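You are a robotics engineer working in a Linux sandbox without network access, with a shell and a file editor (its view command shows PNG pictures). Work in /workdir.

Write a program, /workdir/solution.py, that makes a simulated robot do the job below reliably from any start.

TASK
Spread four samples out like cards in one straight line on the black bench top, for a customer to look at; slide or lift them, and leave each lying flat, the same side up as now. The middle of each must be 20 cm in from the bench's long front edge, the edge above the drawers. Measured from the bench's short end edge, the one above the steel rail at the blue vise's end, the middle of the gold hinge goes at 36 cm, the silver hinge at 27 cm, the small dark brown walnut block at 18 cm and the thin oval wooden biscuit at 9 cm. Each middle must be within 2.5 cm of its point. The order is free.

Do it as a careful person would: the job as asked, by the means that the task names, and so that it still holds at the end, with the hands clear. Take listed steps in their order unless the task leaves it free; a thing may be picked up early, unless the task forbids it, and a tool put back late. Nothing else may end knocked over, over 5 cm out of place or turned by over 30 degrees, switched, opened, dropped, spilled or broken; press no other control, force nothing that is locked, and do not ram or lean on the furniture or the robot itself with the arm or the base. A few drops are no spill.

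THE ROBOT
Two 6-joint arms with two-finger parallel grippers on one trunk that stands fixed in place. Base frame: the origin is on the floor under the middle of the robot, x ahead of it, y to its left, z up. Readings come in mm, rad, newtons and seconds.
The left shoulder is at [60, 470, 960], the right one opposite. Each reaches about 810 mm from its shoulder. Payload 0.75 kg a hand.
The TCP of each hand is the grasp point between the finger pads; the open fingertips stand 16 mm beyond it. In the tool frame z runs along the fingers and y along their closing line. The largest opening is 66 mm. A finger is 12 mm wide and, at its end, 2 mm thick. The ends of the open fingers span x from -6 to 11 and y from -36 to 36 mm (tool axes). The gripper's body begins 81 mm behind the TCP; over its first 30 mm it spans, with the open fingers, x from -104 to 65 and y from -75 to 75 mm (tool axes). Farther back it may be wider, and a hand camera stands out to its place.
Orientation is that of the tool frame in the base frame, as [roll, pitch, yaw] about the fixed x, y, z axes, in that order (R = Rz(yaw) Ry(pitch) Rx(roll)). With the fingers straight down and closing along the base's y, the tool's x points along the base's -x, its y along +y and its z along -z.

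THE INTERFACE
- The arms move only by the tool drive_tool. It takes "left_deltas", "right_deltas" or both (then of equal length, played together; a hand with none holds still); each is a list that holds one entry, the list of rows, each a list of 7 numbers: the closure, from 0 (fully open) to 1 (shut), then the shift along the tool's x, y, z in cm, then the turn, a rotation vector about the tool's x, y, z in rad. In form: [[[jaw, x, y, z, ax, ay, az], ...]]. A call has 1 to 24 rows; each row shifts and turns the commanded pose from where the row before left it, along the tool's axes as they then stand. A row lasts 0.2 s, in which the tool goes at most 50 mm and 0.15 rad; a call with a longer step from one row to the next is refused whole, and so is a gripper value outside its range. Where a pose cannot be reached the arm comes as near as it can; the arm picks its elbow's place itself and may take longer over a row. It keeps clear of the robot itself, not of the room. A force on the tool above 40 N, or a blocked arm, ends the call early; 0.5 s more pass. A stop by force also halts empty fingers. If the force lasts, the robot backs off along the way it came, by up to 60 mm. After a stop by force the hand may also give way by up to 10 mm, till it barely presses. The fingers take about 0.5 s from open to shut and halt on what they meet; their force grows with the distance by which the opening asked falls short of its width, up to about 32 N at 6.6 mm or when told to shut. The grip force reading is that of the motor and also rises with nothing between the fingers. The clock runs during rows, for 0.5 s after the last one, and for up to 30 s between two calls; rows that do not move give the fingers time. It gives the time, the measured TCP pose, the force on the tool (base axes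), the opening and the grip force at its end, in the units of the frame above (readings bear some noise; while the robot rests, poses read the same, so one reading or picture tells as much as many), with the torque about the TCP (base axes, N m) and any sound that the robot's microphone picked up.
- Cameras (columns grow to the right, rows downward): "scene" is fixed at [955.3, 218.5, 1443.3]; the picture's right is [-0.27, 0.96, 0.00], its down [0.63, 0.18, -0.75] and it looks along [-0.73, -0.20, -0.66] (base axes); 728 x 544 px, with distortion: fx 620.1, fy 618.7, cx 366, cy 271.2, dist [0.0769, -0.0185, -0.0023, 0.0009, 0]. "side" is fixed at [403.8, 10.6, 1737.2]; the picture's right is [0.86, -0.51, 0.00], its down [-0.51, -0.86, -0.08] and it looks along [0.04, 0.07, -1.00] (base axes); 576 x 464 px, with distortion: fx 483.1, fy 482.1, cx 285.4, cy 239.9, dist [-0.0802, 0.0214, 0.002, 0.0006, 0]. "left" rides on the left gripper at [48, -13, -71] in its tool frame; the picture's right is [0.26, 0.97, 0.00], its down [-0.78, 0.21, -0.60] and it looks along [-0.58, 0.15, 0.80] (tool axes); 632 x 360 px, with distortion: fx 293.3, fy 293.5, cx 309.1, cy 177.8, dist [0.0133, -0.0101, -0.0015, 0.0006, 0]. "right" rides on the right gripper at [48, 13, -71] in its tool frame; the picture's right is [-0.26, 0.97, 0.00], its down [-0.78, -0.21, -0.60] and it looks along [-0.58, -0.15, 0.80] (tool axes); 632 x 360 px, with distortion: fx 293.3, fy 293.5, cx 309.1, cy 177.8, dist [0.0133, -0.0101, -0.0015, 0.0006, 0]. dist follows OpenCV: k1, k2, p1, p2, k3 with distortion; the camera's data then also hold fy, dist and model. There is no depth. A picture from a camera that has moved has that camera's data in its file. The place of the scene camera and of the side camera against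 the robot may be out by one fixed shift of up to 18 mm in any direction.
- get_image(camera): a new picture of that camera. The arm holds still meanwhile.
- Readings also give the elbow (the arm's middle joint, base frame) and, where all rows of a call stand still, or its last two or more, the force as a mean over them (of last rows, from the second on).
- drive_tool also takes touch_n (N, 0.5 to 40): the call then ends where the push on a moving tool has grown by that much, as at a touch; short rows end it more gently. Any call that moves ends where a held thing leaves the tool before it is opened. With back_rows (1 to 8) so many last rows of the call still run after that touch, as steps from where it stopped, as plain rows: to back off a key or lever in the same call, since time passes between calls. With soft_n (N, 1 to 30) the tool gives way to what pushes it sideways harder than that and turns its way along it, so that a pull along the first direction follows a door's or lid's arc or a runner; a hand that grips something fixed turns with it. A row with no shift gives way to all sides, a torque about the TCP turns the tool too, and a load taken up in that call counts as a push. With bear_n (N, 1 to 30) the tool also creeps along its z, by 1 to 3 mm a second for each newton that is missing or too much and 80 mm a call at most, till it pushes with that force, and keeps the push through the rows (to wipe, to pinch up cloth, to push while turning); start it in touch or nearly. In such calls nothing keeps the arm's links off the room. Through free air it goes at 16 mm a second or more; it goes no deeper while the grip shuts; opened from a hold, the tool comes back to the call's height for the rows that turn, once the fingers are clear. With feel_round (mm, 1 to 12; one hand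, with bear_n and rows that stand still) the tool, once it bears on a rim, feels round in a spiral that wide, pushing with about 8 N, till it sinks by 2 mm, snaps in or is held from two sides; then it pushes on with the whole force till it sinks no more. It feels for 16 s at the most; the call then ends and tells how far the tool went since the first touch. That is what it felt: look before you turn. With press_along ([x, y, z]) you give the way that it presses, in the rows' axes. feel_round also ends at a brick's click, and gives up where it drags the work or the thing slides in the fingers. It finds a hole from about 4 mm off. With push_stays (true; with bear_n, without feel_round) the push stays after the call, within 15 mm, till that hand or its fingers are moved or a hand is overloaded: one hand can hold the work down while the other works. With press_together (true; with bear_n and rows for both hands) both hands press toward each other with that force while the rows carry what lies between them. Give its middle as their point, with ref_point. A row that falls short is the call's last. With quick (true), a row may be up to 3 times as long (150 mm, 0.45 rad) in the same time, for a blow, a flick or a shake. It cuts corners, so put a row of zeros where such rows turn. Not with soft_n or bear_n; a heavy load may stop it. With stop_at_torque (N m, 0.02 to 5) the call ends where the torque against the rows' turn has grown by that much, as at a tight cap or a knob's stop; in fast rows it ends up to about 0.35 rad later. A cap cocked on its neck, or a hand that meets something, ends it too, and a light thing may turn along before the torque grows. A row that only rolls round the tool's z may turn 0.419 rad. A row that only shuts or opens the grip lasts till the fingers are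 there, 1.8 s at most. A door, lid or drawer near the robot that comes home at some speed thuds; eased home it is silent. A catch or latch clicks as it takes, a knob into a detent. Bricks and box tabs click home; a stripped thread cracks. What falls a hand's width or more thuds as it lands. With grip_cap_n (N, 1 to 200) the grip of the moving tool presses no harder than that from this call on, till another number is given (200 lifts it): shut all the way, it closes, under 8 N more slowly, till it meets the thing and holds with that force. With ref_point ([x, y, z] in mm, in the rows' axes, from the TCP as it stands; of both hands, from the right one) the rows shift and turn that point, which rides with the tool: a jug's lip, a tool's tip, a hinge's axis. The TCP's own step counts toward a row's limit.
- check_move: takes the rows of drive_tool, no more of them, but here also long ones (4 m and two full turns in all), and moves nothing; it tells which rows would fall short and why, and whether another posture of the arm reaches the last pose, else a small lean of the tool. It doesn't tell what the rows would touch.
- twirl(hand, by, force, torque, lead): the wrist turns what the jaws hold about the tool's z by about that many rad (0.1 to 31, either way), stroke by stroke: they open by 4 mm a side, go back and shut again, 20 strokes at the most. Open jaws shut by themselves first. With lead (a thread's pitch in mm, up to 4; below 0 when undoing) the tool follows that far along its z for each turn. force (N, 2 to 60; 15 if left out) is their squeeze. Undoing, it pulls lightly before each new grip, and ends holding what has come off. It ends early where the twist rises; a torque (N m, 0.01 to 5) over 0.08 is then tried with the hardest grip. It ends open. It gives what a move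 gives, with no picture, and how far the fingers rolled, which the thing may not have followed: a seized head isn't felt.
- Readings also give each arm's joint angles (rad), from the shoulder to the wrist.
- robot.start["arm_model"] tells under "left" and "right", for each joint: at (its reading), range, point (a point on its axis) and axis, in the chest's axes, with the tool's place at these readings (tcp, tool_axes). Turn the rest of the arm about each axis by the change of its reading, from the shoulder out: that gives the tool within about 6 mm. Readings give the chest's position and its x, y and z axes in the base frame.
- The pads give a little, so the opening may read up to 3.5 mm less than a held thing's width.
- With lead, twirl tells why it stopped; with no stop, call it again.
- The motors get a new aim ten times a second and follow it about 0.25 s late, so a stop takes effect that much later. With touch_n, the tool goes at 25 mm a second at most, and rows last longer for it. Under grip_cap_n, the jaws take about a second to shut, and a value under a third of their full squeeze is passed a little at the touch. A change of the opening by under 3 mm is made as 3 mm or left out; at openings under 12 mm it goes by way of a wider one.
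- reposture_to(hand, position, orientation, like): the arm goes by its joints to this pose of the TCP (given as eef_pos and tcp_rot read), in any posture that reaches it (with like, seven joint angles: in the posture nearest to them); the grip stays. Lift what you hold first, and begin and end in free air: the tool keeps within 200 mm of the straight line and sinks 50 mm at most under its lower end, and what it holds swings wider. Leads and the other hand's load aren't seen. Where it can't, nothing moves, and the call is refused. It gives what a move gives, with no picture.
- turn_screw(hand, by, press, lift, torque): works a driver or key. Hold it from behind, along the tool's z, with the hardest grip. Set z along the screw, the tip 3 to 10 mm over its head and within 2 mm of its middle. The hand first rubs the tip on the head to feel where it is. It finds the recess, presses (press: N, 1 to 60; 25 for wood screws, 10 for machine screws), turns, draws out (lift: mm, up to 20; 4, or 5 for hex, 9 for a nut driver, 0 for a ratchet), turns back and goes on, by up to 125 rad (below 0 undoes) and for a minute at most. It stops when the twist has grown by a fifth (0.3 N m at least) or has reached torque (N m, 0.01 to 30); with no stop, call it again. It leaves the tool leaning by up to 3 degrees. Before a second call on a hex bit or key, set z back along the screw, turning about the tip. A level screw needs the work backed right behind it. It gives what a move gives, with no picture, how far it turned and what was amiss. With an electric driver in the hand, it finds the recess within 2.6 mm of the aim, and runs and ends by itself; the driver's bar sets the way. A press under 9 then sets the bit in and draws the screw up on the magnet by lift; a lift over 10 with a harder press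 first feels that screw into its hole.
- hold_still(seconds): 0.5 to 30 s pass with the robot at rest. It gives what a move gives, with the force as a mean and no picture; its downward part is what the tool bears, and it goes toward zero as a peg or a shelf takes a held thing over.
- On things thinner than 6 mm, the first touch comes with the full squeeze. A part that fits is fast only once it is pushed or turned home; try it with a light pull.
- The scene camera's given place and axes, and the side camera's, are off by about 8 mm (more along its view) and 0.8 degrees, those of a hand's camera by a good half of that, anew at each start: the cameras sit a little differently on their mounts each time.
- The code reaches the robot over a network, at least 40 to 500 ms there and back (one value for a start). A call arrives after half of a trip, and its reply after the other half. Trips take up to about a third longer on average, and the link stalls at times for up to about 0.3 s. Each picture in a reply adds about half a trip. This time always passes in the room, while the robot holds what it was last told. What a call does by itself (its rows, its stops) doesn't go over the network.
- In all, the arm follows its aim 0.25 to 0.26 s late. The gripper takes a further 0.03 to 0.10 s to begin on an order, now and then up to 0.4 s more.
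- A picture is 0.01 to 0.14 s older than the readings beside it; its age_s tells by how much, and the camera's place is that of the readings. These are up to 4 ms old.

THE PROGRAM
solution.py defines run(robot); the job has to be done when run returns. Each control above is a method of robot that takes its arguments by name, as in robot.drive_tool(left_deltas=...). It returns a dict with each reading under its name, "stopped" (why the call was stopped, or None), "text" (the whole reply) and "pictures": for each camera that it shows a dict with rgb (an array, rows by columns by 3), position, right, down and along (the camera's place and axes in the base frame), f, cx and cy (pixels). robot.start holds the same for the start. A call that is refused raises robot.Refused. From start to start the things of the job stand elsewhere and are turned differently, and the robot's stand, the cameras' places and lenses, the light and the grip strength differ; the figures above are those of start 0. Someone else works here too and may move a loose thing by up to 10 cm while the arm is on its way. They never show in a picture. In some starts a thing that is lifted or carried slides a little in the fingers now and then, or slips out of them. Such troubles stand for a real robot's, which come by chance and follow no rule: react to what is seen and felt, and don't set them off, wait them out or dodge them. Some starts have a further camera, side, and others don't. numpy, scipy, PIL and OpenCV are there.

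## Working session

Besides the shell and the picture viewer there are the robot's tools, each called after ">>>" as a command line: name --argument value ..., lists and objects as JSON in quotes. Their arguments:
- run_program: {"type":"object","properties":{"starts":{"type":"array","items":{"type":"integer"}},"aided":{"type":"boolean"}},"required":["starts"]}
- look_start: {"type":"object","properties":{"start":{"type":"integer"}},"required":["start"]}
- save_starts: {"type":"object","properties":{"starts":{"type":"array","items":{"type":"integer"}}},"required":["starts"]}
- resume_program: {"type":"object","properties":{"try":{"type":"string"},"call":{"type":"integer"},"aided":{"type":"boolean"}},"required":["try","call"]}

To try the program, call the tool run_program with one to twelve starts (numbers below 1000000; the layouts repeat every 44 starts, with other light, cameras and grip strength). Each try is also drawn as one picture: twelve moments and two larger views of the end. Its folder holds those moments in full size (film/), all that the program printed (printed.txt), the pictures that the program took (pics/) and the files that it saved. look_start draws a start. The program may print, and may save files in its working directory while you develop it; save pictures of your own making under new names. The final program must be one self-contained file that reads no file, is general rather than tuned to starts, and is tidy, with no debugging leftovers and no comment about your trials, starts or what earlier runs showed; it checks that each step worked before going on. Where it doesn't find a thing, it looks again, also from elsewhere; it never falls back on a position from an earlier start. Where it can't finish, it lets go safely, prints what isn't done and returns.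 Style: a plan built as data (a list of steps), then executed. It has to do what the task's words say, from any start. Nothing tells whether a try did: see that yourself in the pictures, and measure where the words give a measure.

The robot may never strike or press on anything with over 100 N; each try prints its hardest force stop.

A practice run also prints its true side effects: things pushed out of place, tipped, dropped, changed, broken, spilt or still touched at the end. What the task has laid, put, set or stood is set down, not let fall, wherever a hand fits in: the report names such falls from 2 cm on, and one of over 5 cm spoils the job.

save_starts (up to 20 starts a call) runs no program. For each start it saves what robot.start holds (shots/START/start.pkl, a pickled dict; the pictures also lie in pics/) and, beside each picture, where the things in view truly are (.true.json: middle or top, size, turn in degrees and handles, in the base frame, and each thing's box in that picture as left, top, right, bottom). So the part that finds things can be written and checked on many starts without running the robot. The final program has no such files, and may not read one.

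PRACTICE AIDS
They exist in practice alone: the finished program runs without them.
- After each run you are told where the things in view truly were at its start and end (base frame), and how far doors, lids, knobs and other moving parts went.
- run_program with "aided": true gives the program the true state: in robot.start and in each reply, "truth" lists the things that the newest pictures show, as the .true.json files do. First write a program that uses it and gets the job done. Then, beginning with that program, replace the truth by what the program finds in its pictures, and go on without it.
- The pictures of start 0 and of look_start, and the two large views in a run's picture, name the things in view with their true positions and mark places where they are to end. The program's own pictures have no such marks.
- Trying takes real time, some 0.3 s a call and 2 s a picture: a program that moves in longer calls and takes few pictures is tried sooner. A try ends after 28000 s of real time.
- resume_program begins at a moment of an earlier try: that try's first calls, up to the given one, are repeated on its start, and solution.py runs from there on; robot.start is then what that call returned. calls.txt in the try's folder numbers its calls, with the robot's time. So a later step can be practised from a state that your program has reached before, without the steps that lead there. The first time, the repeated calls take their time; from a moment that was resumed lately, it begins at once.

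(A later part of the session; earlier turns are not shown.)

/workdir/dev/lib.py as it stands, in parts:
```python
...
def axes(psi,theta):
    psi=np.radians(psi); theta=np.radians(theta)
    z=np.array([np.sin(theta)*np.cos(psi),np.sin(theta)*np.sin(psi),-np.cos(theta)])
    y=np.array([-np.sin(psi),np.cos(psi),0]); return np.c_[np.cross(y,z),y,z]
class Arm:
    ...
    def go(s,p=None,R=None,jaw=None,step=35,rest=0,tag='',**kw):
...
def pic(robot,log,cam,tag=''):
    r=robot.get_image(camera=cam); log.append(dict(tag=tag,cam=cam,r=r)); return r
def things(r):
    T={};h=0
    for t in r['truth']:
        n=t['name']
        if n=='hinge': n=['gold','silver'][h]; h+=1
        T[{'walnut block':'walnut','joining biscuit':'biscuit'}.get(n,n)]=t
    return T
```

>>> run_program --starts '[0]' --aided true

```text
start 0: the program ran to its end; ended at 30 s after 34 calls; force stops 0; side effects: none; picture: runs/003_start0/film.png
truly, at the start (base frame, mm): hinge middle [584.0, 184.0, 863.0], turned -45.0 degrees; hinge middle [491.0, 66.0, 863.0], turned 45.0 degrees; walnut block middle [413.0, 112.0, 868.0], turned -45.0 degrees; joining biscuit middle [315.0, 54.0, 862.0], turned -45.0 degrees; vise crank middle [579.0, -98.0, 955.0], turned to 3960.0 degrees (shut 0.0, open 6750.0); vise jaw middle [638.0, -157.0, 972.0], slid to 44.0 (shut 0.0, open 75.0); pine block middle [693.0, 43.0, 892.0], turned -42.0 degrees; shop rag middle [483.0, -299.0, 685.0], its own corners [[379.0, -207.0, 616.0], [564.0, -400.0, 616.0], [581.0, -378.0, 618.0], [396.0, -202.0, 619.0]], 13% lying open
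truly, at the end (base frame, mm): hinge middle [651.0, 143.0, 863.0], turned -47.0 degrees; hinge middle [491.0, 66.0, 863.0], turned 45.0 degrees; walnut block middle [413.0, 112.0, 868.0], turned -45.0 degrees; joining biscuit middle [315.0, 54.0, 862.0], turned -45.0 degrees; pine block middle [693.0, 43.0, 892.0], turned -42.0 degrees; oak sample board middle [848.0, 142.0, 872.0], turned -45.0 degrees; glue tray middle [778.0, -42.0, 866.0], turned -45.0 degrees; vise crank middle [579.0, -98.0, 955.0], turned to 3960.0 degrees (shut 0.0, open 6750.0); pocket screw middle [947.0, 87.0, 864.0], turned -25.0 degrees; vise jaw middle [638.0, -157.0, 972.0], slid to 44.0 (shut 0.0, open 75.0); foam wax pad middle [919.0, 0.0, 872.0]; finish cup middle [870.0, -120.0, 890.0], turned -45.0 degrees; glue spreader middle [1031.0, 204.0, 866.0], turned -135.0 degrees; sanding block middle [1032.0, 71.0, 875.0], turned 40.0 degrees
truly, parts that move: vise crank turns from 0 (shut) to 6750 (open) degrees: 3960 at the start, 3960 to 3960 on the way, 3960 at the end; vise jaw slides from 0 (shut) to 75 (open) mm: 44 at the start, 44 to 44 on the way, 44 at the end; right top drawer slides from 0 (shut) to 420 (open) mm: 0 at the start, 0 to 0 on the way, 0 at the end
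f 24.7 stop None pics []
h40        t=10.8 cmd [559.  207.3 914.5] err [ 0.3 -3.6  2.4] rot [-0.1  0.2  0.1] F [ 8.5 -4.1  5. ] gap 0.0 gf 25.1 stop None pics []
h25        t=12.0 cmd [559.  207.3 899.5] err [ 1.2 -3.5  8.2] rot [-0.4 -0.3  0.1] F [ 3.6 -3.6  6.2] gap 0.0 gf 24.7 stop None pics []
h20        t=13.2 cmd [559.  207.3 894.5] err [ 1.1 -2.8  7.3] rot [-0.4 -0.3  0.1] F [ 3.9 -2.4  5.8] gap 0.0 gf 24.8 stop None pics []
h15        t=14.4 cmd [559.  207.3 889.5] err [ 1.1 -2.8  7.3] rot [-0.4 -0.3  0.1] F [ 3.4 -2.1  5.6] gap 0.0 gf 25.3 stop None pics []
h10        t=15.6 cmd [559.  207.3 884.5] err [ 1.5 -2.8  6.8] rot [-0.4 -0.2  0.2] F [ 5.6 -2.2  5.3] gap 0.0 gf 24.6 stop None pics []
h5         t=16.8 cmd [559.  207.3 879.5] err [ 2.1 -3.   7.6] rot [-0.4 -0.3  0.3] F [ 3.2 -2.1  6.3] gap 0.0 gf 24.6 stop None pics []
h0         t=18.0 cmd [559.  207.3 874.5] err [ 1.5 -2.7  7. ] rot [-0.4 -0.3  0.3] F [ 4.5 -2.2  5.1] gap 0.0 gf 24.4 stop None pics []
h-5        t=19.2 cmd [559.  207.3 869.5] err [ 2.6 -3.4 11.4] rot [-0.6 -0.8  0.3] F [ 3.5 -2.  10.1] gap 0.0 gf 24.9 stop None pics []
h-10       t=20.4 cmd [559.  207.3 864.5] err [ 3.7 -4.  16.5] rot [-0.9 -1.1  0.3] F [ 0.2 -0.9 11.9] gap 0.0 gf 25.0 stop None pics []
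h-15       t=21.6 cmd [559.  207.3 859.5] err [ 5.3 -5.  21.3] rot [-1.2 -1.6  0.4] F [-2.8  1.7 15. ] gap 0.0 gf 24.5 stop None pics []
drag       t=23.6 cmd [576.7 189.6 859.5] err [ 4.9 -0.8 21.2] rot [-1.3 -1.7  0.5] F [-15.7  10.   10.3] gap 0.0 gf 24.7 stop None pics []
drag       t=25.0 cmd [594.4 172.  859.5] err [ 5.5 -0.2 21.4] rot [-1.3 -1.7  0.5] F [-17.8  12.4  10.2] gap 0.0 gf 25.2 stop None pics []
drag       t=26.4 cmd [612.  154.3 859.5] err [ 4.7  0.1 21.4] rot [-1.2 -1.6  0.5] F [-19.7  12.5   8.2] gap 0.0 gf 24.8 stop None pics []
{'name': 'hinge', 'centre': [640.0, 134.0, 863.0], 'size': [34.0, 76.0, 7.0], 'yaw': -45.0, 'tilt': 0, 'foot_top_z': [860.0, 867.0]}
drag       t=28.3 cmd [629.7 172.  859.5] err [ -0.4 -11.2  21.3] rot [-1.6 -1.6 -0.4] F [-21.9   8.1   7.9] gap 0.0 gf 24.9 stop None pics []
{'name': 'hinge', 'centre': [652.0, 140.0, 863.0], 'size': [34.0, 76.0, 7.0], 'yaw': -46.0, 'tilt': 0, 'foot_top_z': [860.0, 867.0]}
up         t=29.8 cmd [629.7 172.  939.5] err [ -1.3  -2.9 -16.9] rot [ 0.3  1.5 -0.2] F [-12.3   5.2  -6.4] gap 0.0 gf 24.4 stop None pics []
{'name': 'hinge', 'centre': [651.0, 143.0, 863.0], 'size': [34.0, 76.0, 7.0], 'yaw': -47.0, 'tilt': 0, 'foot_top_z': [860.0, 867.0]}
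```

```bash
cd /workdir; ls runs/003_start0 runs/003_start0/pics runs/003_start0/film; head -75 runs/003_start0/printed.txt | cut -c1-600; cat runs/003_start0/calls.txt | head -8 | cut -c1-300
```

```text
runs/003_start0:
calls.txt
film
film.png
log.pkl
pics
printed.txt
solution.py

runs/003_start0/film:
00_0s.png
01_7s.png
02_9s.png
03_9s.png
04_14s.png
05_20s.png
06_22s.png
07_27s.png
08_29s.png
09_29s.png
10_30s.png
11_30s.png

runs/003_start0/pics:
000_left.json
000_left.png
000_right.json
000_right.png
000_scene.json
000_scene.png
000_side.json
000_side.png
002_right.json
002_right.png
007_left.json
007_left.png
009_left.json
009_left.png
010_right.json
010_right.png
011_scene.json
011_scene.png
024_left.json
024_left.png
025_right.json
025_right.png
026_scene.json
026_scene.png
030_left.json
030_left.png
031_right.json
031_right.png
032_scene.json
032_scene.png
034_right.json
034_right.png
035_scene.json
035_scene.png
037_scene.json
037_scene.png
/workdir/runs/003_start0 ['Refused', 'start']
{'gold': {'name': 'hinge', 'centre': [584.0, 184.0, 863.0], 'size': [34.0, 76.0, 7.0], 'yaw': -45.0, 'tilt': 0, 'foot_top_z': [860.0, 867.0]}, 'silver': {'name': 'hinge', 'centre': [491.0, 66.0, 863.0], 'size': [34.0, 76.0, 7.0], 'yaw': 45.0, 'tilt': 0, 'foot_top_z': [860.0, 867.0]}, 'walnut': {'name': 'walnut block', 'centre': [413.0, 112.0, 868.0], 'size': [30.0, 75.0, 16.0], 'yaw': -45.0, 'tilt': 0, 'foot_top_z': [860.0, 876.0]}, 'biscuit': {'name': 'joining biscuit', 'centre': [315.0, 54.0, 862.0], 'size': [60.0, 22.0, 4.0], 'yaw': -45.0, 'tilt': 0, 'foot_top_z': [860.0, 864.0]}, 'vise cra
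obs        t=2.0 cmd [ 325.3  -70.7 1120. ] err [ 0.9 -2.   4.2] rot [ 0.7 -0.3 -0.3] F [-12.8 -19.6 -13.3] gap 65.9 gf 0.0 stop None pics []
time: 2.0
left_eef_pos: [371.0, 193.1, 1026.7]
left_tcp_rot: [3.133, -0.01, -3.142]
left_force: [1.0, -1.2, 1.4]
left_torque: [0.03, -0.18, 0.07]
left_finger_gap: 65.9
left_gripper_force: 0.0
left_joint angles: [0.728, 0.206, 0.0, 1.415, 0.002, 1.534, 0.726]
left_elbow: [149.1, 391.0, 1241.9]
right_eef_pos: [326.2, -72.7, 1124.2]
right_tcp_rot: [3.137, 0.012, -2.361]
right_force: [-12.8, -19.6, -13.3]
right_torque: [0.28, -0.08, 0.0]
right_finger_gap: 65.9
right_gripper_force: 0.0
right_joint angles: [0.979, 0.571, 0.0, 0.499, 0.002, 2.058, 0.199]
right_elbow: [177.7, -294.1, 1179.9]
right joints allow a turn about the tool's z of: [2.793, -3.142]
chest position: [-0.0, -0.0, 960.0]
chest axes: [[1.0, 0.0, 0.0], [0.0, 1.0, 0.0], [0.0, 0.0, 1.0]]
taken dict_keys(['stopped', 'text', 'taken', 'truth', 'pictures'])
still      t=3.5 cmd [ 371.   193.2 1026.7] err [ 0.   0.  -0.1] rot [0. 0. 0.] F [ 1.4 -1.6  0.3] gap 65.9 gf 0.1 stop None pics []
still      t=5.0 cmd [ 371.   193.2 1026.7] err [-0.1  0.1 -0.1] rot [0. 0. 0.] F [ 0.6 -0.9  1. ] gap 65.9 gf 0.2 stop None pics []
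over       t=7.0 cmd [568.9 197.4 957.5] err [-4.5 -1.4  1.5] rot [0.1 0.7 0.3] F [-18.1   8.7  -3.1] gap 65.9 gf 0.1 stop None pics []
shut       t=8.9 cmd [568.9 197.4 957.5] err [-2.3 -1.9  2.3] rot [-0.1  0.3  0.2] F [-15.5   8.3  -3.1] gap 0.0 gf 24.7 stop None pics []
h40        t=10.8 cmd [559.  207.3 914.5] err [ 0.3 -3.6  2.4] rot [-0.1  0.2  0.1] F [ 8.5 -4.1  5. ] gap 0.0 gf 25.1 stop None pics []
h25        t=12.0 cmd [559.  207.3 899.5] err [ 1.2 -3.5  8.2] rot [-0.4 -0.3  0.1] F [ 3.6 -3.6  6.2] gap 0.0 gf 24.7 stop None pics []
h20        t=13.2 cmd [559.  207.3 894.5] err [ 1.1 -2.8  7.3] rot [-0.4 -0.3  0.1] F [ 3.9 -2.4  5.8] gap 0.0 gf 24.8 stop None pics []
h15        t=14.4 cmd [559.  207.3 889.5] err [ 1.1 -2.8  7.3] rot [-0.4 -0.3  0.1] F [ 3.4 -2.1  5.6] gap 0.0 gf 25.3 stop None pics []
h10        t=15.6 cmd [559.  207.3 884.5] err [ 1.5 -2.8  6.8] rot [-0.4 -0.2  0.2] F [ 5.6 -2.2  5.3] gap 0.0 gf 24.6 stop None pics []
h5         t=16.8 cmd [559.  207.3 879.5] err [ 2.1 -3.   7.6] rot [-0.4 -0.3  0.3] F [ 3.2 -2.1  6.3] gap 0.0 gf 24.6 stop None pics []
h0         t=18.0 cmd [559.  207.3 874.5] err [ 1.5 -2.7  7. ] rot [-0.4 -0.3  0.3] F [ 4.5 -2.2  5.1] gap 0.0 gf 24.4 stop None pics []
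h-5        t=19.2 cmd [559.  207.3 869.5] err [ 2.6 -3.4 11.4] rot [-0.6 -0.8  0.3] F [ 3.5 -2.  10.1] gap 0.0 gf 24.9 stop None pics []
h-10       t=20.4 cmd [559.  207.3 864.5] err [ 3.7 -4.  16.5] rot [-0.9 -1.1  0.3] F [ 0.2 -0.9 11.9] gap 0.0 gf 25.0 stop None pics []
h-15       t=21.6 cmd [559.  207.3 859.5] err [ 5.3 -5.  21.3] rot [-1.2 -1.6  0.4] F [-2.8  1.7 15. ] gap 0.0 gf 24.5 stop None pics []
drag       t=23.6 cmd [576.7 189.6 859.5] err [ 4.9 -0.8 21.2] rot [-1.3 -1.7  0.5] F [-15.7  10.   10.3] gap 0.0 gf 24.7 stop None pics []
drag       t=25.0 cmd [594.4 172.  859.5] err [ 5.5 -0.2 21.4] rot [-1.3 -1.7  0.5] F [-17.8  12.4  10.2] gap 0.0 gf 25.2 stop None pics []
drag       t=26.4 cmd [612.  154.3 859.5] err [ 4.7  0.1 21.4] rot [-1.2 -1.6  0.5] F [-19.7  12.5   8.2] gap 0.0 gf 24.8 stop None pics []
{'name': 'hinge', 'centre': [640.0, 134.0, 863.0], 'size': [34.0, 76.0, 7.0], 'yaw': -45.0, 'tilt': 0, 'foot_top_z': [860.0, 867.0]}
drag       t=28.3 cmd [629.7 172.  859.5] err [ -0.4 -11.2  21.3] rot [-1.6 -1.6 -0.4] F [-21.9   8.1   7.9] gap 0.0 gf 24.9 stop None pics []
{'name': 'hinge', 'centre': [652.0, 140.0, 863.0], 'size': [34.0, 76.0, 7.0], 'yaw': -46.0, 'tilt': 0, 'foot_top_z': [860.0, 867.0]}
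up         t=29.8 cmd [629.7 172.  939.5] err [ -1.3  -2.9 -16.9] rot [ 0.3  1.5 -0.2] F [-12.3   5.2  -6.4] gap 0.0 gf 24.4 stop None pics []
{'name': 'hinge', 'centre': [651.0, 143.0, 863.0], 'size': [34.0, 76.0, 7.0], 'yaw': -47.0, 'tilt': 0, 'foot_top_z': [860.0, 867.0]}
1 2.0 s drive_tool
2 2.1 s get_image
3 3.5 s drive_tool
4 5.0 s drive_tool
5 7.0 s drive_tool
6 7.0 s get_image
7 8.9 s drive_tool
8 9.0 s get_image
```

View /workdir/runs/003_start0/film.png

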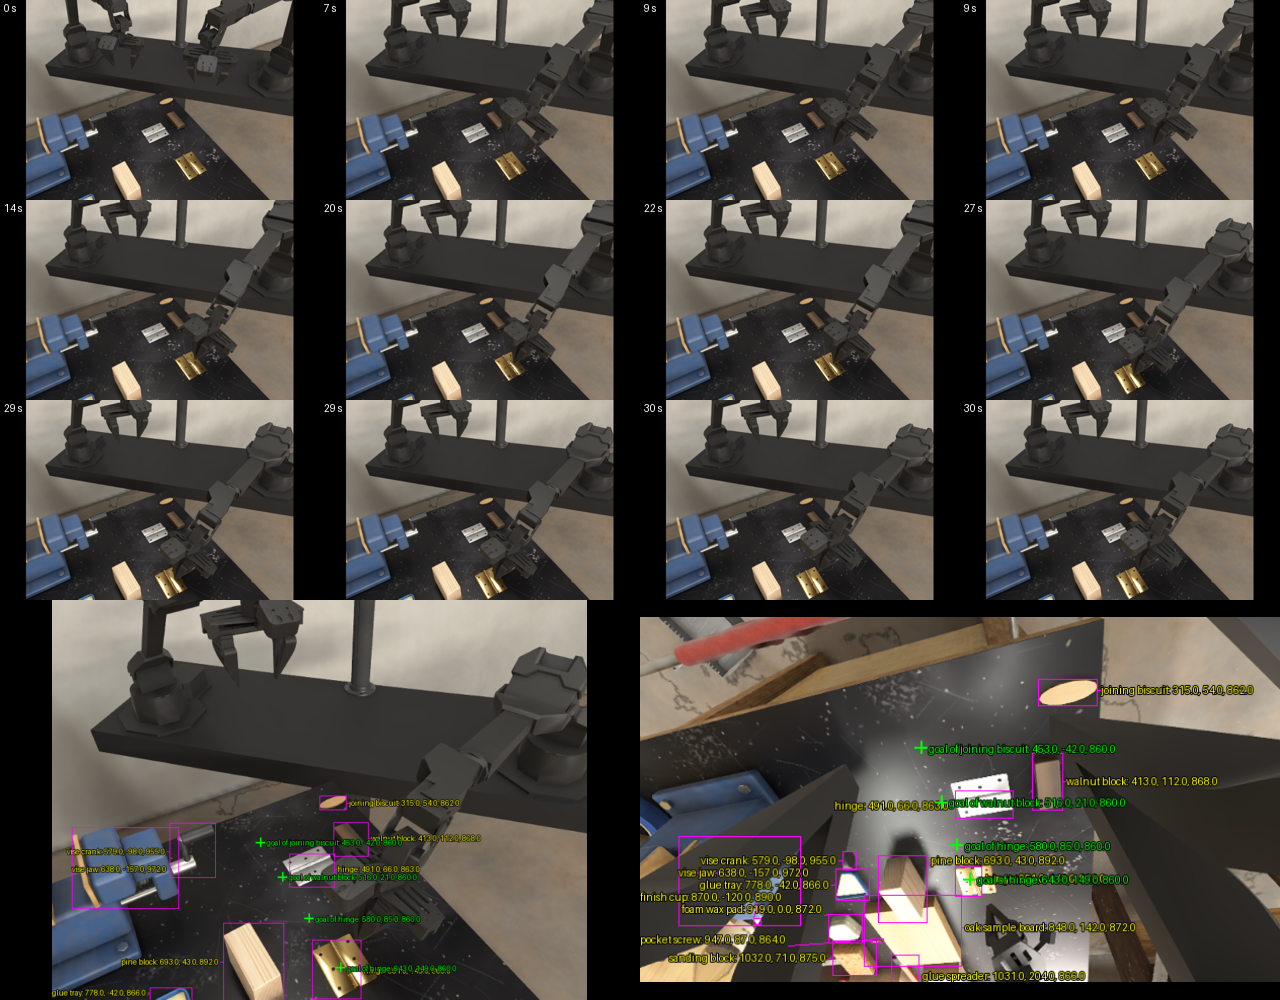

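```bash
cd /workdir/runs/003_start0/pics; python3 - <<'E'
import cv2,numpy as np
f=['002_right','010_right','025_right','007_left','009_left','024_left']
ims=[cv2.imread(x+'.png') for x in f]
cv2.imwrite('/workdir/dev/m1.png',np.vstack([np.hstack(ims[:3]),np.hstack(ims[3:])]))
E
```

```text
(no output)
```

View /workdir/dev/m1.png

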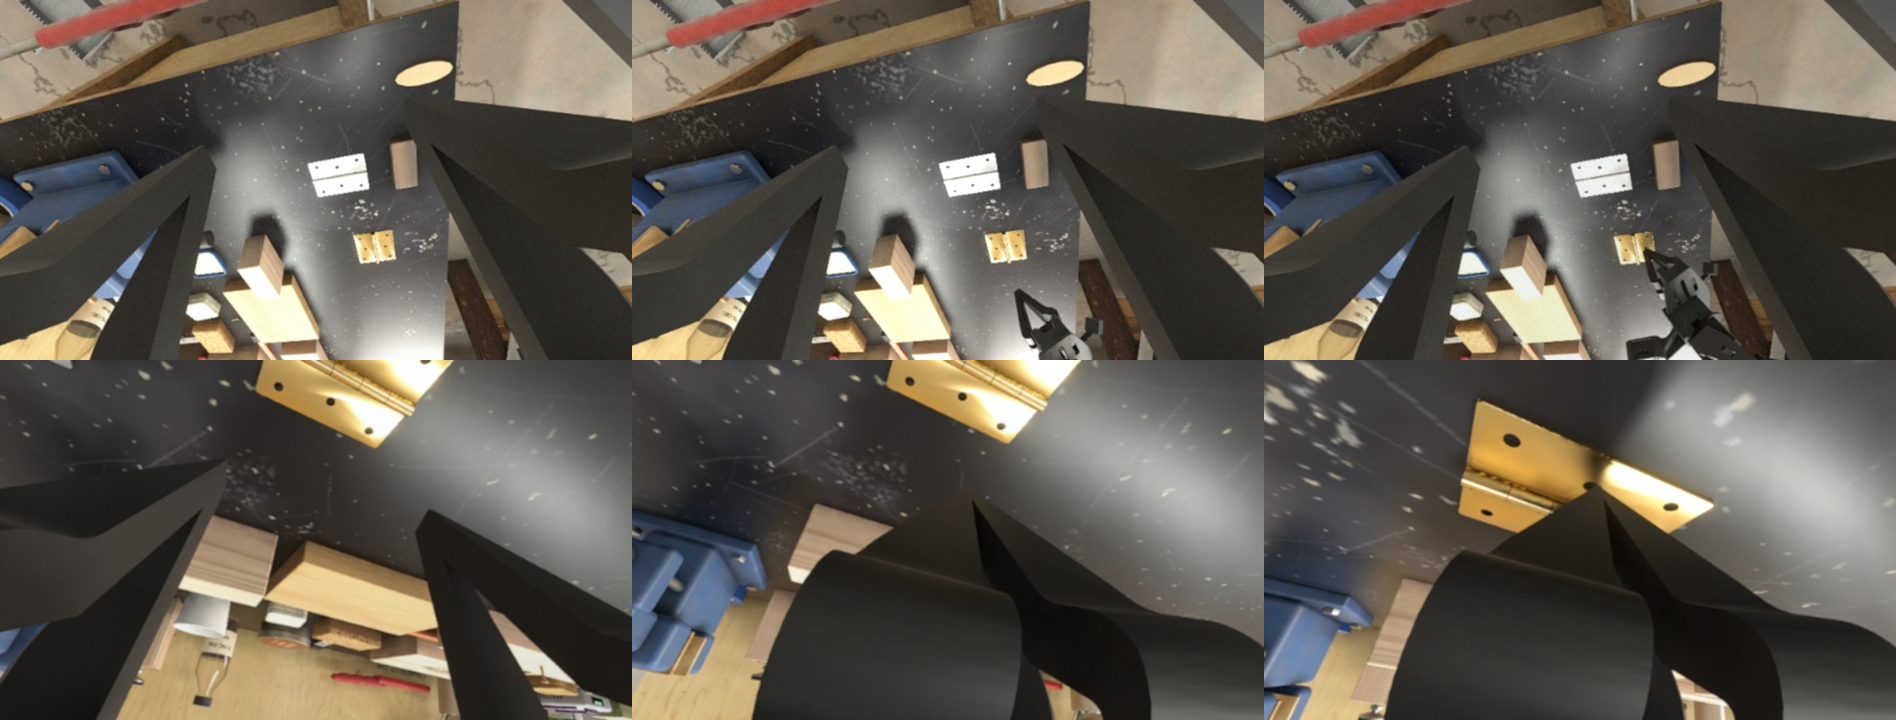

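```bash
cd /workdir; cat > solution.py <<'E'
import sys, os
sys.path.insert(0,'/workdir/dev')
from lib import *
def run(robot):
    log=[]
    L=Arm(robot,'left',log); Rr=Arm(robot,'right',log)
    T=things(robot.start)
    C=np.array([247.5,35.4,860])
    r=Rr.go([330,-330,1100],axes(30,0),jaw=0,tag='park')
    R=axes(-45,30)
    tip=lambda q: q-R[:,2]*16
    def show(n):
        r=pic(robot,log,'scene'); t=things(r).get(n)
        if t: q=np.array(t['centre'])-C; print('   ',n,round(q@U,1),round(q@V,1),q[2],t.get('yaw'),t.get('tilt'), 'tip',np.round([(L.p+L.R[:,2]*16-C)@a for a in (U,V,[0,0,1])],1))
        else: print('   not seen')
    def settle(p,tag):
        L.go(p,R,jaw=1,rest=1,tag=tag)
        for k in range(2):
            e=p-L.p; e[2]=0
            if np.linalg.norm(e)<1.5: break
            L.go(L.cp+e,rest=1,tag=tag+'c')
    for n,off,top,d in (('silver',-U*27,862,U*90+V*50),('walnut',-V*4,876,V*135+U*8),('biscuit',0*U,864,V*165+U*30)):
        g=np.array(T[n]['centre'])+off; g[2]=top
        L.go(tip(g+[0,0,70]),R,jaw=1,tag='over')
        settle(tip(g+[0,0,15]),'hover')
        pic(robot,log,'left',n+' hover'); show(n)
        L.go(L.cp+[0,0,-30],step=8,rest=1,tag='press')
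        pic(robot,log,'left',n+' press'); show(n)
        for k in range(3):
            L.go(L.cp+d/3,step=8,tag='drag'); show(n)
        pic(robot,log,'left',n+' end')
        L.go(L.cp+[0,0,40],step=10,tag='up'); show(n)
        L.go(L.cp+[0,0,40],tag='up')
    r=robot.check_move(left_deltas=[[[1,0,0,0,0,0,0]]]); print(r)
    r=robot.check_move(left_deltas=[[[1,0,0,60,0,0,0]]]); print(r)
    g=C+U*120+V*80
    L.go(tip(g+[0,0,70]),R,jaw=1,tag='over')
    L.go(tip(g+[0,0,25]),R,jaw=1,tag='over')
    r=L.go(tip(g+[0,0,-30]),step=5,touch_n=3,tag='touch'); print(r['text'])
    L.go(rest=2,tag='still')
    L.go(L.cp+[0,0,50],tag='up')
    L.go(L.cp+[0,0,-40],tag='down')
    r=L.go(rest=4,bear_n=5,press_along=[float(x) for x in R.T@[0,0,-1]],tag='bear'); print(r['text'])
    r=L.go(L.cp+V*40,step=8,bear_n=5,press_along=[float(x) for x in R.T@[0,0,-1]],tag='bear'); print(r['text'])
    L.go(rest=2,tag='still')
    L.go(L.cp+[0,0,60],tag='up')
    r=robot.reposture_to(hand='left',position=[float(x) for x in tip(g+[0,0,100])],orientation=[float(x) for x in Rot.from_matrix(R).as_euler('xyz')],like=[float(x) for x in L.q]); print(r['text'],tip(g+[0,0,100]))
    pickle.dump(log,open('log.pkl','wb'))
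E
```

```text
(no output)
```

>>> run_program --starts '[0]' --aided true

```text
start 0: the program ran to its end; ended at 60 s after 67 calls; force stops 0; side effects: none; picture: runs/004_start0/film.png
truly, at the start (base frame, mm): hinge middle [584.0, 184.0, 863.0], turned -45.0 degrees; hinge middle [491.0, 66.0, 863.0], turned 45.0 degrees; walnut block middle [413.0, 112.0, 868.0], turned -45.0 degrees; joining biscuit middle [315.0, 54.0, 862.0], turned -45.0 degrees; vise crank middle [579.0, -98.0, 955.0], turned to 3960.0 degrees (shut 0.0, open 6750.0); vise jaw middle [638.0, -157.0, 972.0], slid to 44.0 (shut 0.0, open 75.0); pine block middle [693.0, 43.0, 892.0], turned -42.0 degrees; shop rag middle [483.0, -299.0, 685.0], its own corners [[379.0, -207.0, 616.0], [564.0, -400.0, 616.0], [581.0, -378.0, 618.0], [396.0, -202.0, 619.0]], 13% lying open
truly, at the end (base frame, mm): hinge middle [584.0, 184.0, 863.0], turned -45.0 degrees; hinge middle [584.0, 92.0, 863.0], turned 44.0 degrees; walnut block middle [511.0, 20.0, 868.0], turned -46.0 degrees; joining biscuit middle [446.0, -42.0, 862.0], turned -46.0 degrees; vise crank middle [579.0, -98.0, 955.0], turned to 3960.0 degrees (shut 0.0, open 6750.0); pine block middle [693.0, 43.0, 892.0], turned -42.0 degrees; vise jaw middle [638.0, -157.0, 972.0], slid to 44.0 (shut 0.0, open 75.0); glue tray middle [778.0, -42.0, 866.0], turned -45.0 degrees; shop rag middle [483.0, -299.0, 685.0], its own corners [[379.0, -207.0, 616.0], [564.0, -400.0, 616.0], [581.0, -378.0, 618.0], [396.0, -202.0, 619.0]], 13% lying open
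truly, parts that move: vise crank turns from 0 (shut) to 6750 (open) degrees: 3960 at the start, 3960 to 3960 on the way, 3960 at the end; vise jaw slides from 0 (shut) to 75 (open) mm: 44 at the start, 44 to 44 on the way, 44 at the end; right top drawer slides from 0 (shut) to 420 (open) mm: 0 at the start, 0 to 0 on the way, 0 at the end
ngles: [0.922, 0.37, 0.0, 1.777, -0.161, 0.469, 0.26]
left_elbow: [158.8, 339.9, 1218.0]
right_eef_pos: [331.3, -331.7, 1099.6]
right_tcp_rot: [3.134, 0.0, -2.62]
right_force: [0.4, -0.8, -0.7]
right_mean force: [-0.18, -0.73, -0.45]
right_torque: [0.03, 0.06, 0.01]
right_finger_gap: 65.9
right_gripper_force: 0.0
right_joint angles: [0.468, -0.175, 0.0, 1.634, 0.007, 1.684, -0.056]
right_elbow: [66.0, -467.0, 1265.9]
left joints allow a turn about the tool's z of: [3.316, -2.793]
chest position: [-0.0, -0.0, 960.0]
chest axes: [[1.0, 0.0, 0.0], [0.0, 1.0, 0.0], [0.0, 0.0, 1.0]]
bear       t=57.0 cmd [411.5  41.1 853.9] err [-3.8 -0.1 25.6] rot [-0.4 -0.6 -0.1] F [-17.7  19.8   8.5] gap 0.0 gf 24.4 stop None pics []
time: 57.0
left_eef_pos: [407.7, 41.0, 879.5]
left_tcp_rot: [3.138, 0.536, 2.353]
left_force: [-17.7, 19.8, 8.5]
left_torque: [-0.06, -0.07, -0.11]
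left_finger_gap: 0.0
left_gripper_force: 24.4
left_joint angles: [0.915, 0.475, 0.0, 1.613, -0.134, 0.527, 0.223]
left_elbow: [176.0, 319.0, 1200.0]
right_eef_pos: [331.3, -331.7, 1099.6]
right_tcp_rot: [3.134, 0.0, -2.62]
right_force: [-0.1, -1.2, -0.6]
right_torque: [0.02, 0.02, -0.01]
right_finger_gap: 65.9
right_gripper_force: 0.1
right_joint angles: [0.468, -0.175, 0.0, 1.634, 0.007, 1.684, -0.056]
right_elbow: [66.0, -467.0, 1265.9]
left joints allow a turn about the tool's z of: [3.142, -2.793]
chest position: [-0.2, 0.1, 960.0]
chest axes: [[1.0, 0.0, 0.0003], [0.0, 1.0, -0.0002], [-0.0003, 0.0002, 1.0]]
still      t=58.2 cmd [411.5  41.1 853.9] err [-3.1 -0.9 25.8] rot [-0.5 -0.7  0. ] F [-14.   15.3   7.3] gap 0.0 gf 24.8 stop None pics []
up         t=59.2 cmd [411.5  41.1 913.9] err [-2.4  1.6 -5.2] rot [ 1.6  0.8 -0. ] F [-1.7  1.6 -7.7] gap 0.0 gf 24.9 stop None pics []
time: 60.2
left_eef_pos: [385.7, 68.9, 954.1]
left_tcp_rot: [3.135, 0.493, 2.356]
left_force: [11.1, -13.0, -1.6]
left_torque: [-0.24, -0.31, -0.06]
left_finger_gap: 0.0
left_gripper_force: 24.5
left_joint angles: [0.915, 0.281, 0.0, 1.635, -0.099, 0.74, 0.188]
left_elbow: [146.1, 358.9, 1232.0]
right_eef_pos: [331.3, -331.6, 1099.7]
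right_tcp_rot: [3.134, 0.0, -2.618]
right_force: [0.0, -1.0, 0.4]
right_torque: [0.05, 0.03, 0.02]
right_finger_gap: 65.9
right_gripper_force: 0.0
right_joint angles: [0.468, -0.175, 0.0, 1.632, 0.007, 1.684, -0.056]
right_elbow: [66.0, -467.0, 1265.9]
chest position: [-0.0, -0.0, 960.0]
chest axes: [[1.0, 0.0, 0.0], [0.0, 1.0, 0.0], [0.0, 0.0, 1.0]] [383.26450199  69.3411255  973.85640646]
```

```bash
cd /workdir; grep -v -E '^(left_|right_|chest|left joints|time)' runs/004_start0/printed.txt | cut -c1-420; cd runs/004_start0/pics; python3 - <<'E'
import cv2,numpy as np,glob
f=sorted(glob.glob('*_left.png'))[1:]
ims=[cv2.imread(x) for x in f]
cv2.imwrite('/workdir/dev/m1.png',np.vstack([np.hstack(ims[i:i+3]) for i in (0,3,6)]))
E
```

```text
park       t=2.0 cmd [ 330. -330. 1100.] err [ 3.7  2.5 -2.3] rot [ 0.3  0.3 -0. ] F [10.4  6.3  5.5] gap 65.9 gf 0.0 stop None pics []
over       t=4.2 cmd [466.3  52.6 945.9] err [-0.5  3.5  3.3] rot [0.5 0.1 0.3] F [-12.2  13.2  -1.5] gap 0.0 gf 24.2 stop None pics []
hover      t=5.4 cmd [466.3  52.6 890.9] err [ 3.  -0.9  8.9] rot [-0.3 -0.7  0.2] F [ 3.2 -3.   6.9] gap 0.0 gf 24.6 stop None pics []
hoverc     t=6.4 cmd [463.2  53.4 890.9] err [2.  0.1 2.6] rot [ 0.1 -0.2  0. ] F [ 6.5 -5.8  3.4] gap 0.0 gf 25.0 stop None pics []
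    silver 193.8 150.5 3.0 45.0 0 tip [166.8 149.2  19.7]
press      t=8.3 cmd [463.2  53.4 860.9] err [ 4.9 -4.3 20.8] rot [-1.5 -1.6  0. ] F [ 3.3 -1.  15. ] gap 0.0 gf 25.4 stop None pics []
    silver 193.8 153.4 4.0 46.0 0 tip [165.7 154.8   8.2]
drag       t=10.2 cmd [496.2  62.9 860.9] err [-2.  -9.3 20.5] rot [-1.7 -1.6 -0.5] F [-15.1   9.7   8.5] gap 0.0 gf 25.3 stop None pics []
    silver 215.0 168.9 3.0 45.0 0 tip [187.2 170.1   7.9]
drag       t=12.0 cmd [529.2  72.3 860.9] err [-0.7 -8.9 20.3] rot [-1.6 -1.6 -0.3] F [-17.2   9.6   8.8] gap 0.0 gf 24.9 stop None pics []
    silver 246.1 185.9 3.0 45.0 0 tip [218.5 187.5   7.7]
drag       t=13.8 cmd [562.2  81.7 860.9] err [-1.  -9.3 19.8] rot [-1.5 -1.6 -0.3] F [-19.   11.1   9.3] gap 0.0 gf 24.8 stop None pics []
    silver 275.1 203.6 3.0 45.0 0 tip [247.9 204.2   7.2]
up         t=15.5 cmd [562.2  81.7 900.9] err [ -2.5  -0.1 -15.3] rot [ 0.7  1.1 -0.3] F [-9.8  5.7 -5. ] gap 0.0 gf 25.1 stop None pics []
    silver 278.0 197.9 3.0 44.0 0 tip [253.3 195.8  11.6]
up         t=16.6 cmd [562.2  81.7 940.9] err [ -1.7  -0.7 -25. ] rot [ 1.3  1.8 -0.2] F [-2.4  1.1 -8.1] gap 0.0 gf 24.6 stop None pics []
over       t=18.2 cmd [404.5 120.5 959.9] err [ 0.9 -0.3 -9.2] rot [0.9 0.7 0. ] F [ 13.  -11.7   0.6] gap 0.0 gf 25.0 stop None pics []
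hover      t=19.4 cmd [404.5 120.5 904.9] err [ 0.2 -0.7  7.6] rot [-0.5 -0.6  0. ] F [ 3.6 -1.6  6.5] gap 0.0 gf 25.5 stop None pics []
    walnut 171.2 62.9 8.0 -45.0 0 tip [170.9  59.7  38.8]
press      t=21.3 cmd [404.5 120.5 874.9] err [ 4.7 -5.5 20. ] rot [-1.6 -1.9 -0.1] F [-0.6 -2.1 17.3] gap 0.0 gf 25.0 stop None pics []
    walnut 171.2 67.1 8.0 -45.0 0 tip [170.7  66.6  21.4]
drag       t=23.4 cmd [438.2  90.6 874.9] err [ 0.9 -4.7 19.9] rot [-1.6 -1.8 -0.2] F [-13.3  11.9  11. ] gap 0.0 gf 25.0 stop None pics []
    walnut 171.2 109.5 8.0 -45.0 0 tip [171.2 108.4  21.3]
drag       t=25.4 cmd [471.9  60.6 874.9] err [ 0.5 -5.1 19.8] rot [-1.4 -1.7 -0.2] F [-15.3  12.9   9.3] gap 0.0 gf 24.3 stop None pics []
    walnut 173.3 154.1 8.0 -46.0 0 tip [173.3 153.3  21.2]
drag       t=27.4 cmd [505.6  30.7 874.9] err [-0.3 -4.9 19.9] rot [-1.4 -1.5 -0.2] F [-16.6  15.3   8.3] gap 0.0 gf 24.9 stop None pics []
    walnut 174.7 197.9 8.0 -46.0 0 tip [175.5 197.6  21.2]
up         t=29.1 cmd [505.6  30.7 914.9] err [ -3.2  -0.8 -12.3] rot [ 0.9  0.8 -0.1] F [-9.3  8.3 -6.1] gap 0.0 gf 24.7 stop None pics []
    walnut 175.4 197.2 8.0 -46.0 0 tip [176.4 191.8  28.6]
up         t=30.2 cmd [505.6  30.7 954.9] err [ -2.6  -1.6 -23.6] rot [ 1.5  1.4 -0.1] F [-2.   1.6 -8.1] gap 0.0 gf 24.6 stop None pics []
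over       t=32.1 cmd [309.3  59.7 947.9] err [ 2.2  0.8 -5.4] rot [1.2 0.2 0.3] F [  8.9 -13.9  -0.9] gap 0.0 gf 25.2 stop None pics []
hover      t=33.3 cmd [309.3  59.7 892.9] err [ 2.  -1.   8.6] rot [-0.4 -0.8  0.3] F [ 2.6 -2.7  6.2] gap 0.0 gf 24.7 stop None pics []
hoverc     t=34.3 cmd [307.4  60.6 892.9] err [ 1.6 -0.2  6. ] rot [-0.2 -0.7  0.2] F [ 3.4 -4.   5.6] gap 0.0 gf 24.7 stop None pics []
    biscuit 60.9 34.6 2.0 -45.0 0 tip [61.3 34.  25.1]
press      t=36.2 cmd [307.4  60.6 862.9] err [ 4.2 -5.8 20.9] rot [-1.8 -1.7 -0.1] F [-0.5 -1.7 17.1] gap 0.0 gf 24.9 stop None pics []
    biscuit 60.2 39.5 2.0 -45.0 1 tip [59.  40.2 10.3]
drag       t=38.5 cmd [353.3  28.8 862.9] err [-3.1 -6.8 20.8] rot [-1.9 -1.6 -0.5] F [-10.6  13.6  12.4] gap 0.0 gf 24.6 stop None pics []
    biscuit 63.7 89.7 2.0 -46.0 1 tip [63.  90.7 10.2]
drag       t=40.6 cmd [399.3  -3.  862.9] err [-2.9 -7.  20.6] rot [-1.5 -1.4 -0.5] F [-12.5  15.    9.8] gap 0.0 gf 24.8 stop None pics []
    biscuit 73.6 143.5 2.0 -46.0 0 tip [ 73.1 145.9   9.9]
drag       t=42.8 cmd [445.3 -34.8 862.9] err [-3.4 -6.3 20.6] rot [-1.4 -1.3 -0.3] F [-14.9  17.4   8.4] gap 0.0 gf 24.5 stop None pics []
    biscuit 83.5 197.2 2.0 -46.0 0 tip [ 83.3 200.    9.9]
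up         t=44.5 cmd [445.3 -34.8 902.9] err [ -2.1  -0.1 -10.9] rot [ 1.2  0.3 -0.1] F [-8.5 11.2 -5.6] gap 0.0 gf 24.3 stop None pics []
    biscuit 85.6 195.1 2.0 -46.0 0 tip [ 88.8 195.8  18. ]
up         t=45.7 cmd [445.3 -34.8 942.9] err [ -2.6   1.3 -24.1] rot [ 2.   0.9 -0. ] F [-2.4  2.  -9. ] gap 0.0 gf 24.6 stop None pics []
{'stopped': None, 'text': 'every row is in reach', 'every row is in reach': '', 'truth': [{'name': 'hinge', 'centre': [584.0, 184.0, 863.0], 'size': [34.0, 76.0, 7.0], 'yaw': -45.0, 'tilt': 0, 'foot_top_z': [860.0, 867.0]}, {'name': 'hinge', 'centre': [584.0, 92.0, 863.0], 'size': [34.0, 76.0, 7.0], 'yaw': 44.0, 'tilt': 0, 'foot_top_z': [860.0, 867.0]}, {'name': 'walnut block', 'centre': [511.0, 20.0, 868.0], 'size':
{'stopped': None, 'text': 'left hand would fall short: row 1 (row 1: joint 2 at its end (1 is at the shoulder); short by 467.0 mm and 0.0 rad; no clear posture reaches the last pose from here)', 'left hand would fall short': 'row 1 (row 1: joint 2 at its end (1 is at the shoulder); short by 467.0 mm and 0.0 rad; no clear posture reaches the last pose from here)', 'truth': [{'name': 'hinge', 'centre': [584.0, 184.0, 8
over       t=47.3 cmd [383.3  69.3 943.9] err [-0.6 -3.3 -8.4] rot [ 1.1  0.6 -0.1] F [  8.9 -15.3  -0.2] gap 0.0 gf 24.8 stop None pics []
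over       t=48.3 cmd [383.3  69.3 898.9] err [-0.7 -2.4 11.9] rot [-0.5 -0.7 -0.3] F [ 2.2 -4.1  6.6] gap 0.0 gf 24.6 stop None pics []
touch      t=50.5 cmd [383.3  69.3 843.9] err [-0.4 -2.6 35.7] rot [-0.4 -0.6 -0.4] F [-2.   1.2 -2.2] gap 0.0 gf 24.5 stop stopped in row 8 (left hand): the force on the tool changed by as much as was asked; the commanded pose now lies on the row's line, as far along as the tool got pics []
stopped in row 8 (left hand): the force on the tool changed by as much as was asked; the commanded pose now lies on the row's line, as far along as the tool got
still      t=51.8 cmd [383.3  69.3 843.9] err [-0.5 -2.3 35.7] rot [-0.3 -0.4 -0.3] F [ 1.1 -2.5 -1.3] gap 0.0 gf 24.9 stop None pics []
up         t=52.8 cmd [383.3  69.3 893.9] err [-2.6  2.6 21.3] rot [1.4 0.7 0.1] F [-1.2  1.8 -8.9] gap 0.0 gf 25.6 stop None pics []
down       t=53.8 cmd [383.3  69.3 853.9] err [ 0.9 -2.  44.4] rot [-0.5 -0.6  0.1] F [ 2.5 -2.5  5.8] gap 0.0 gf 25.1 stop None pics []
bear       t=55.4 cmd [383.3  69.3 853.9] err [ 1.  -1.9 29.8] rot [-0.5 -0.6  0.2] F [ 2.7 -3.   6.4] gap 0.0 gf 24.9 stop None pics []
bear       t=57.0 cmd [411.5  41.1 853.9] err [-3.8 -0.1 25.6] rot [-0.4 -0.6 -0.1] F [-17.7  19.8   8.5] gap 0.0 gf 24.4 stop None pics []
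still      t=58.2 cmd [411.5  41.1 853.9] err [-3.1 -0.9 25.8] rot [-0.5 -0.7  0. ] F [-14.   15.3   7.3] gap 0.0 gf 24.8 stop None pics []
up         t=59.2 cmd [411.5  41.1 913.9] err [-2.4  1.6 -5.2] rot [ 1.6  0.8 -0. ] F [-1.7  1.6 -7.7] gap 0.0 gf 24.9 stop None pics []
```

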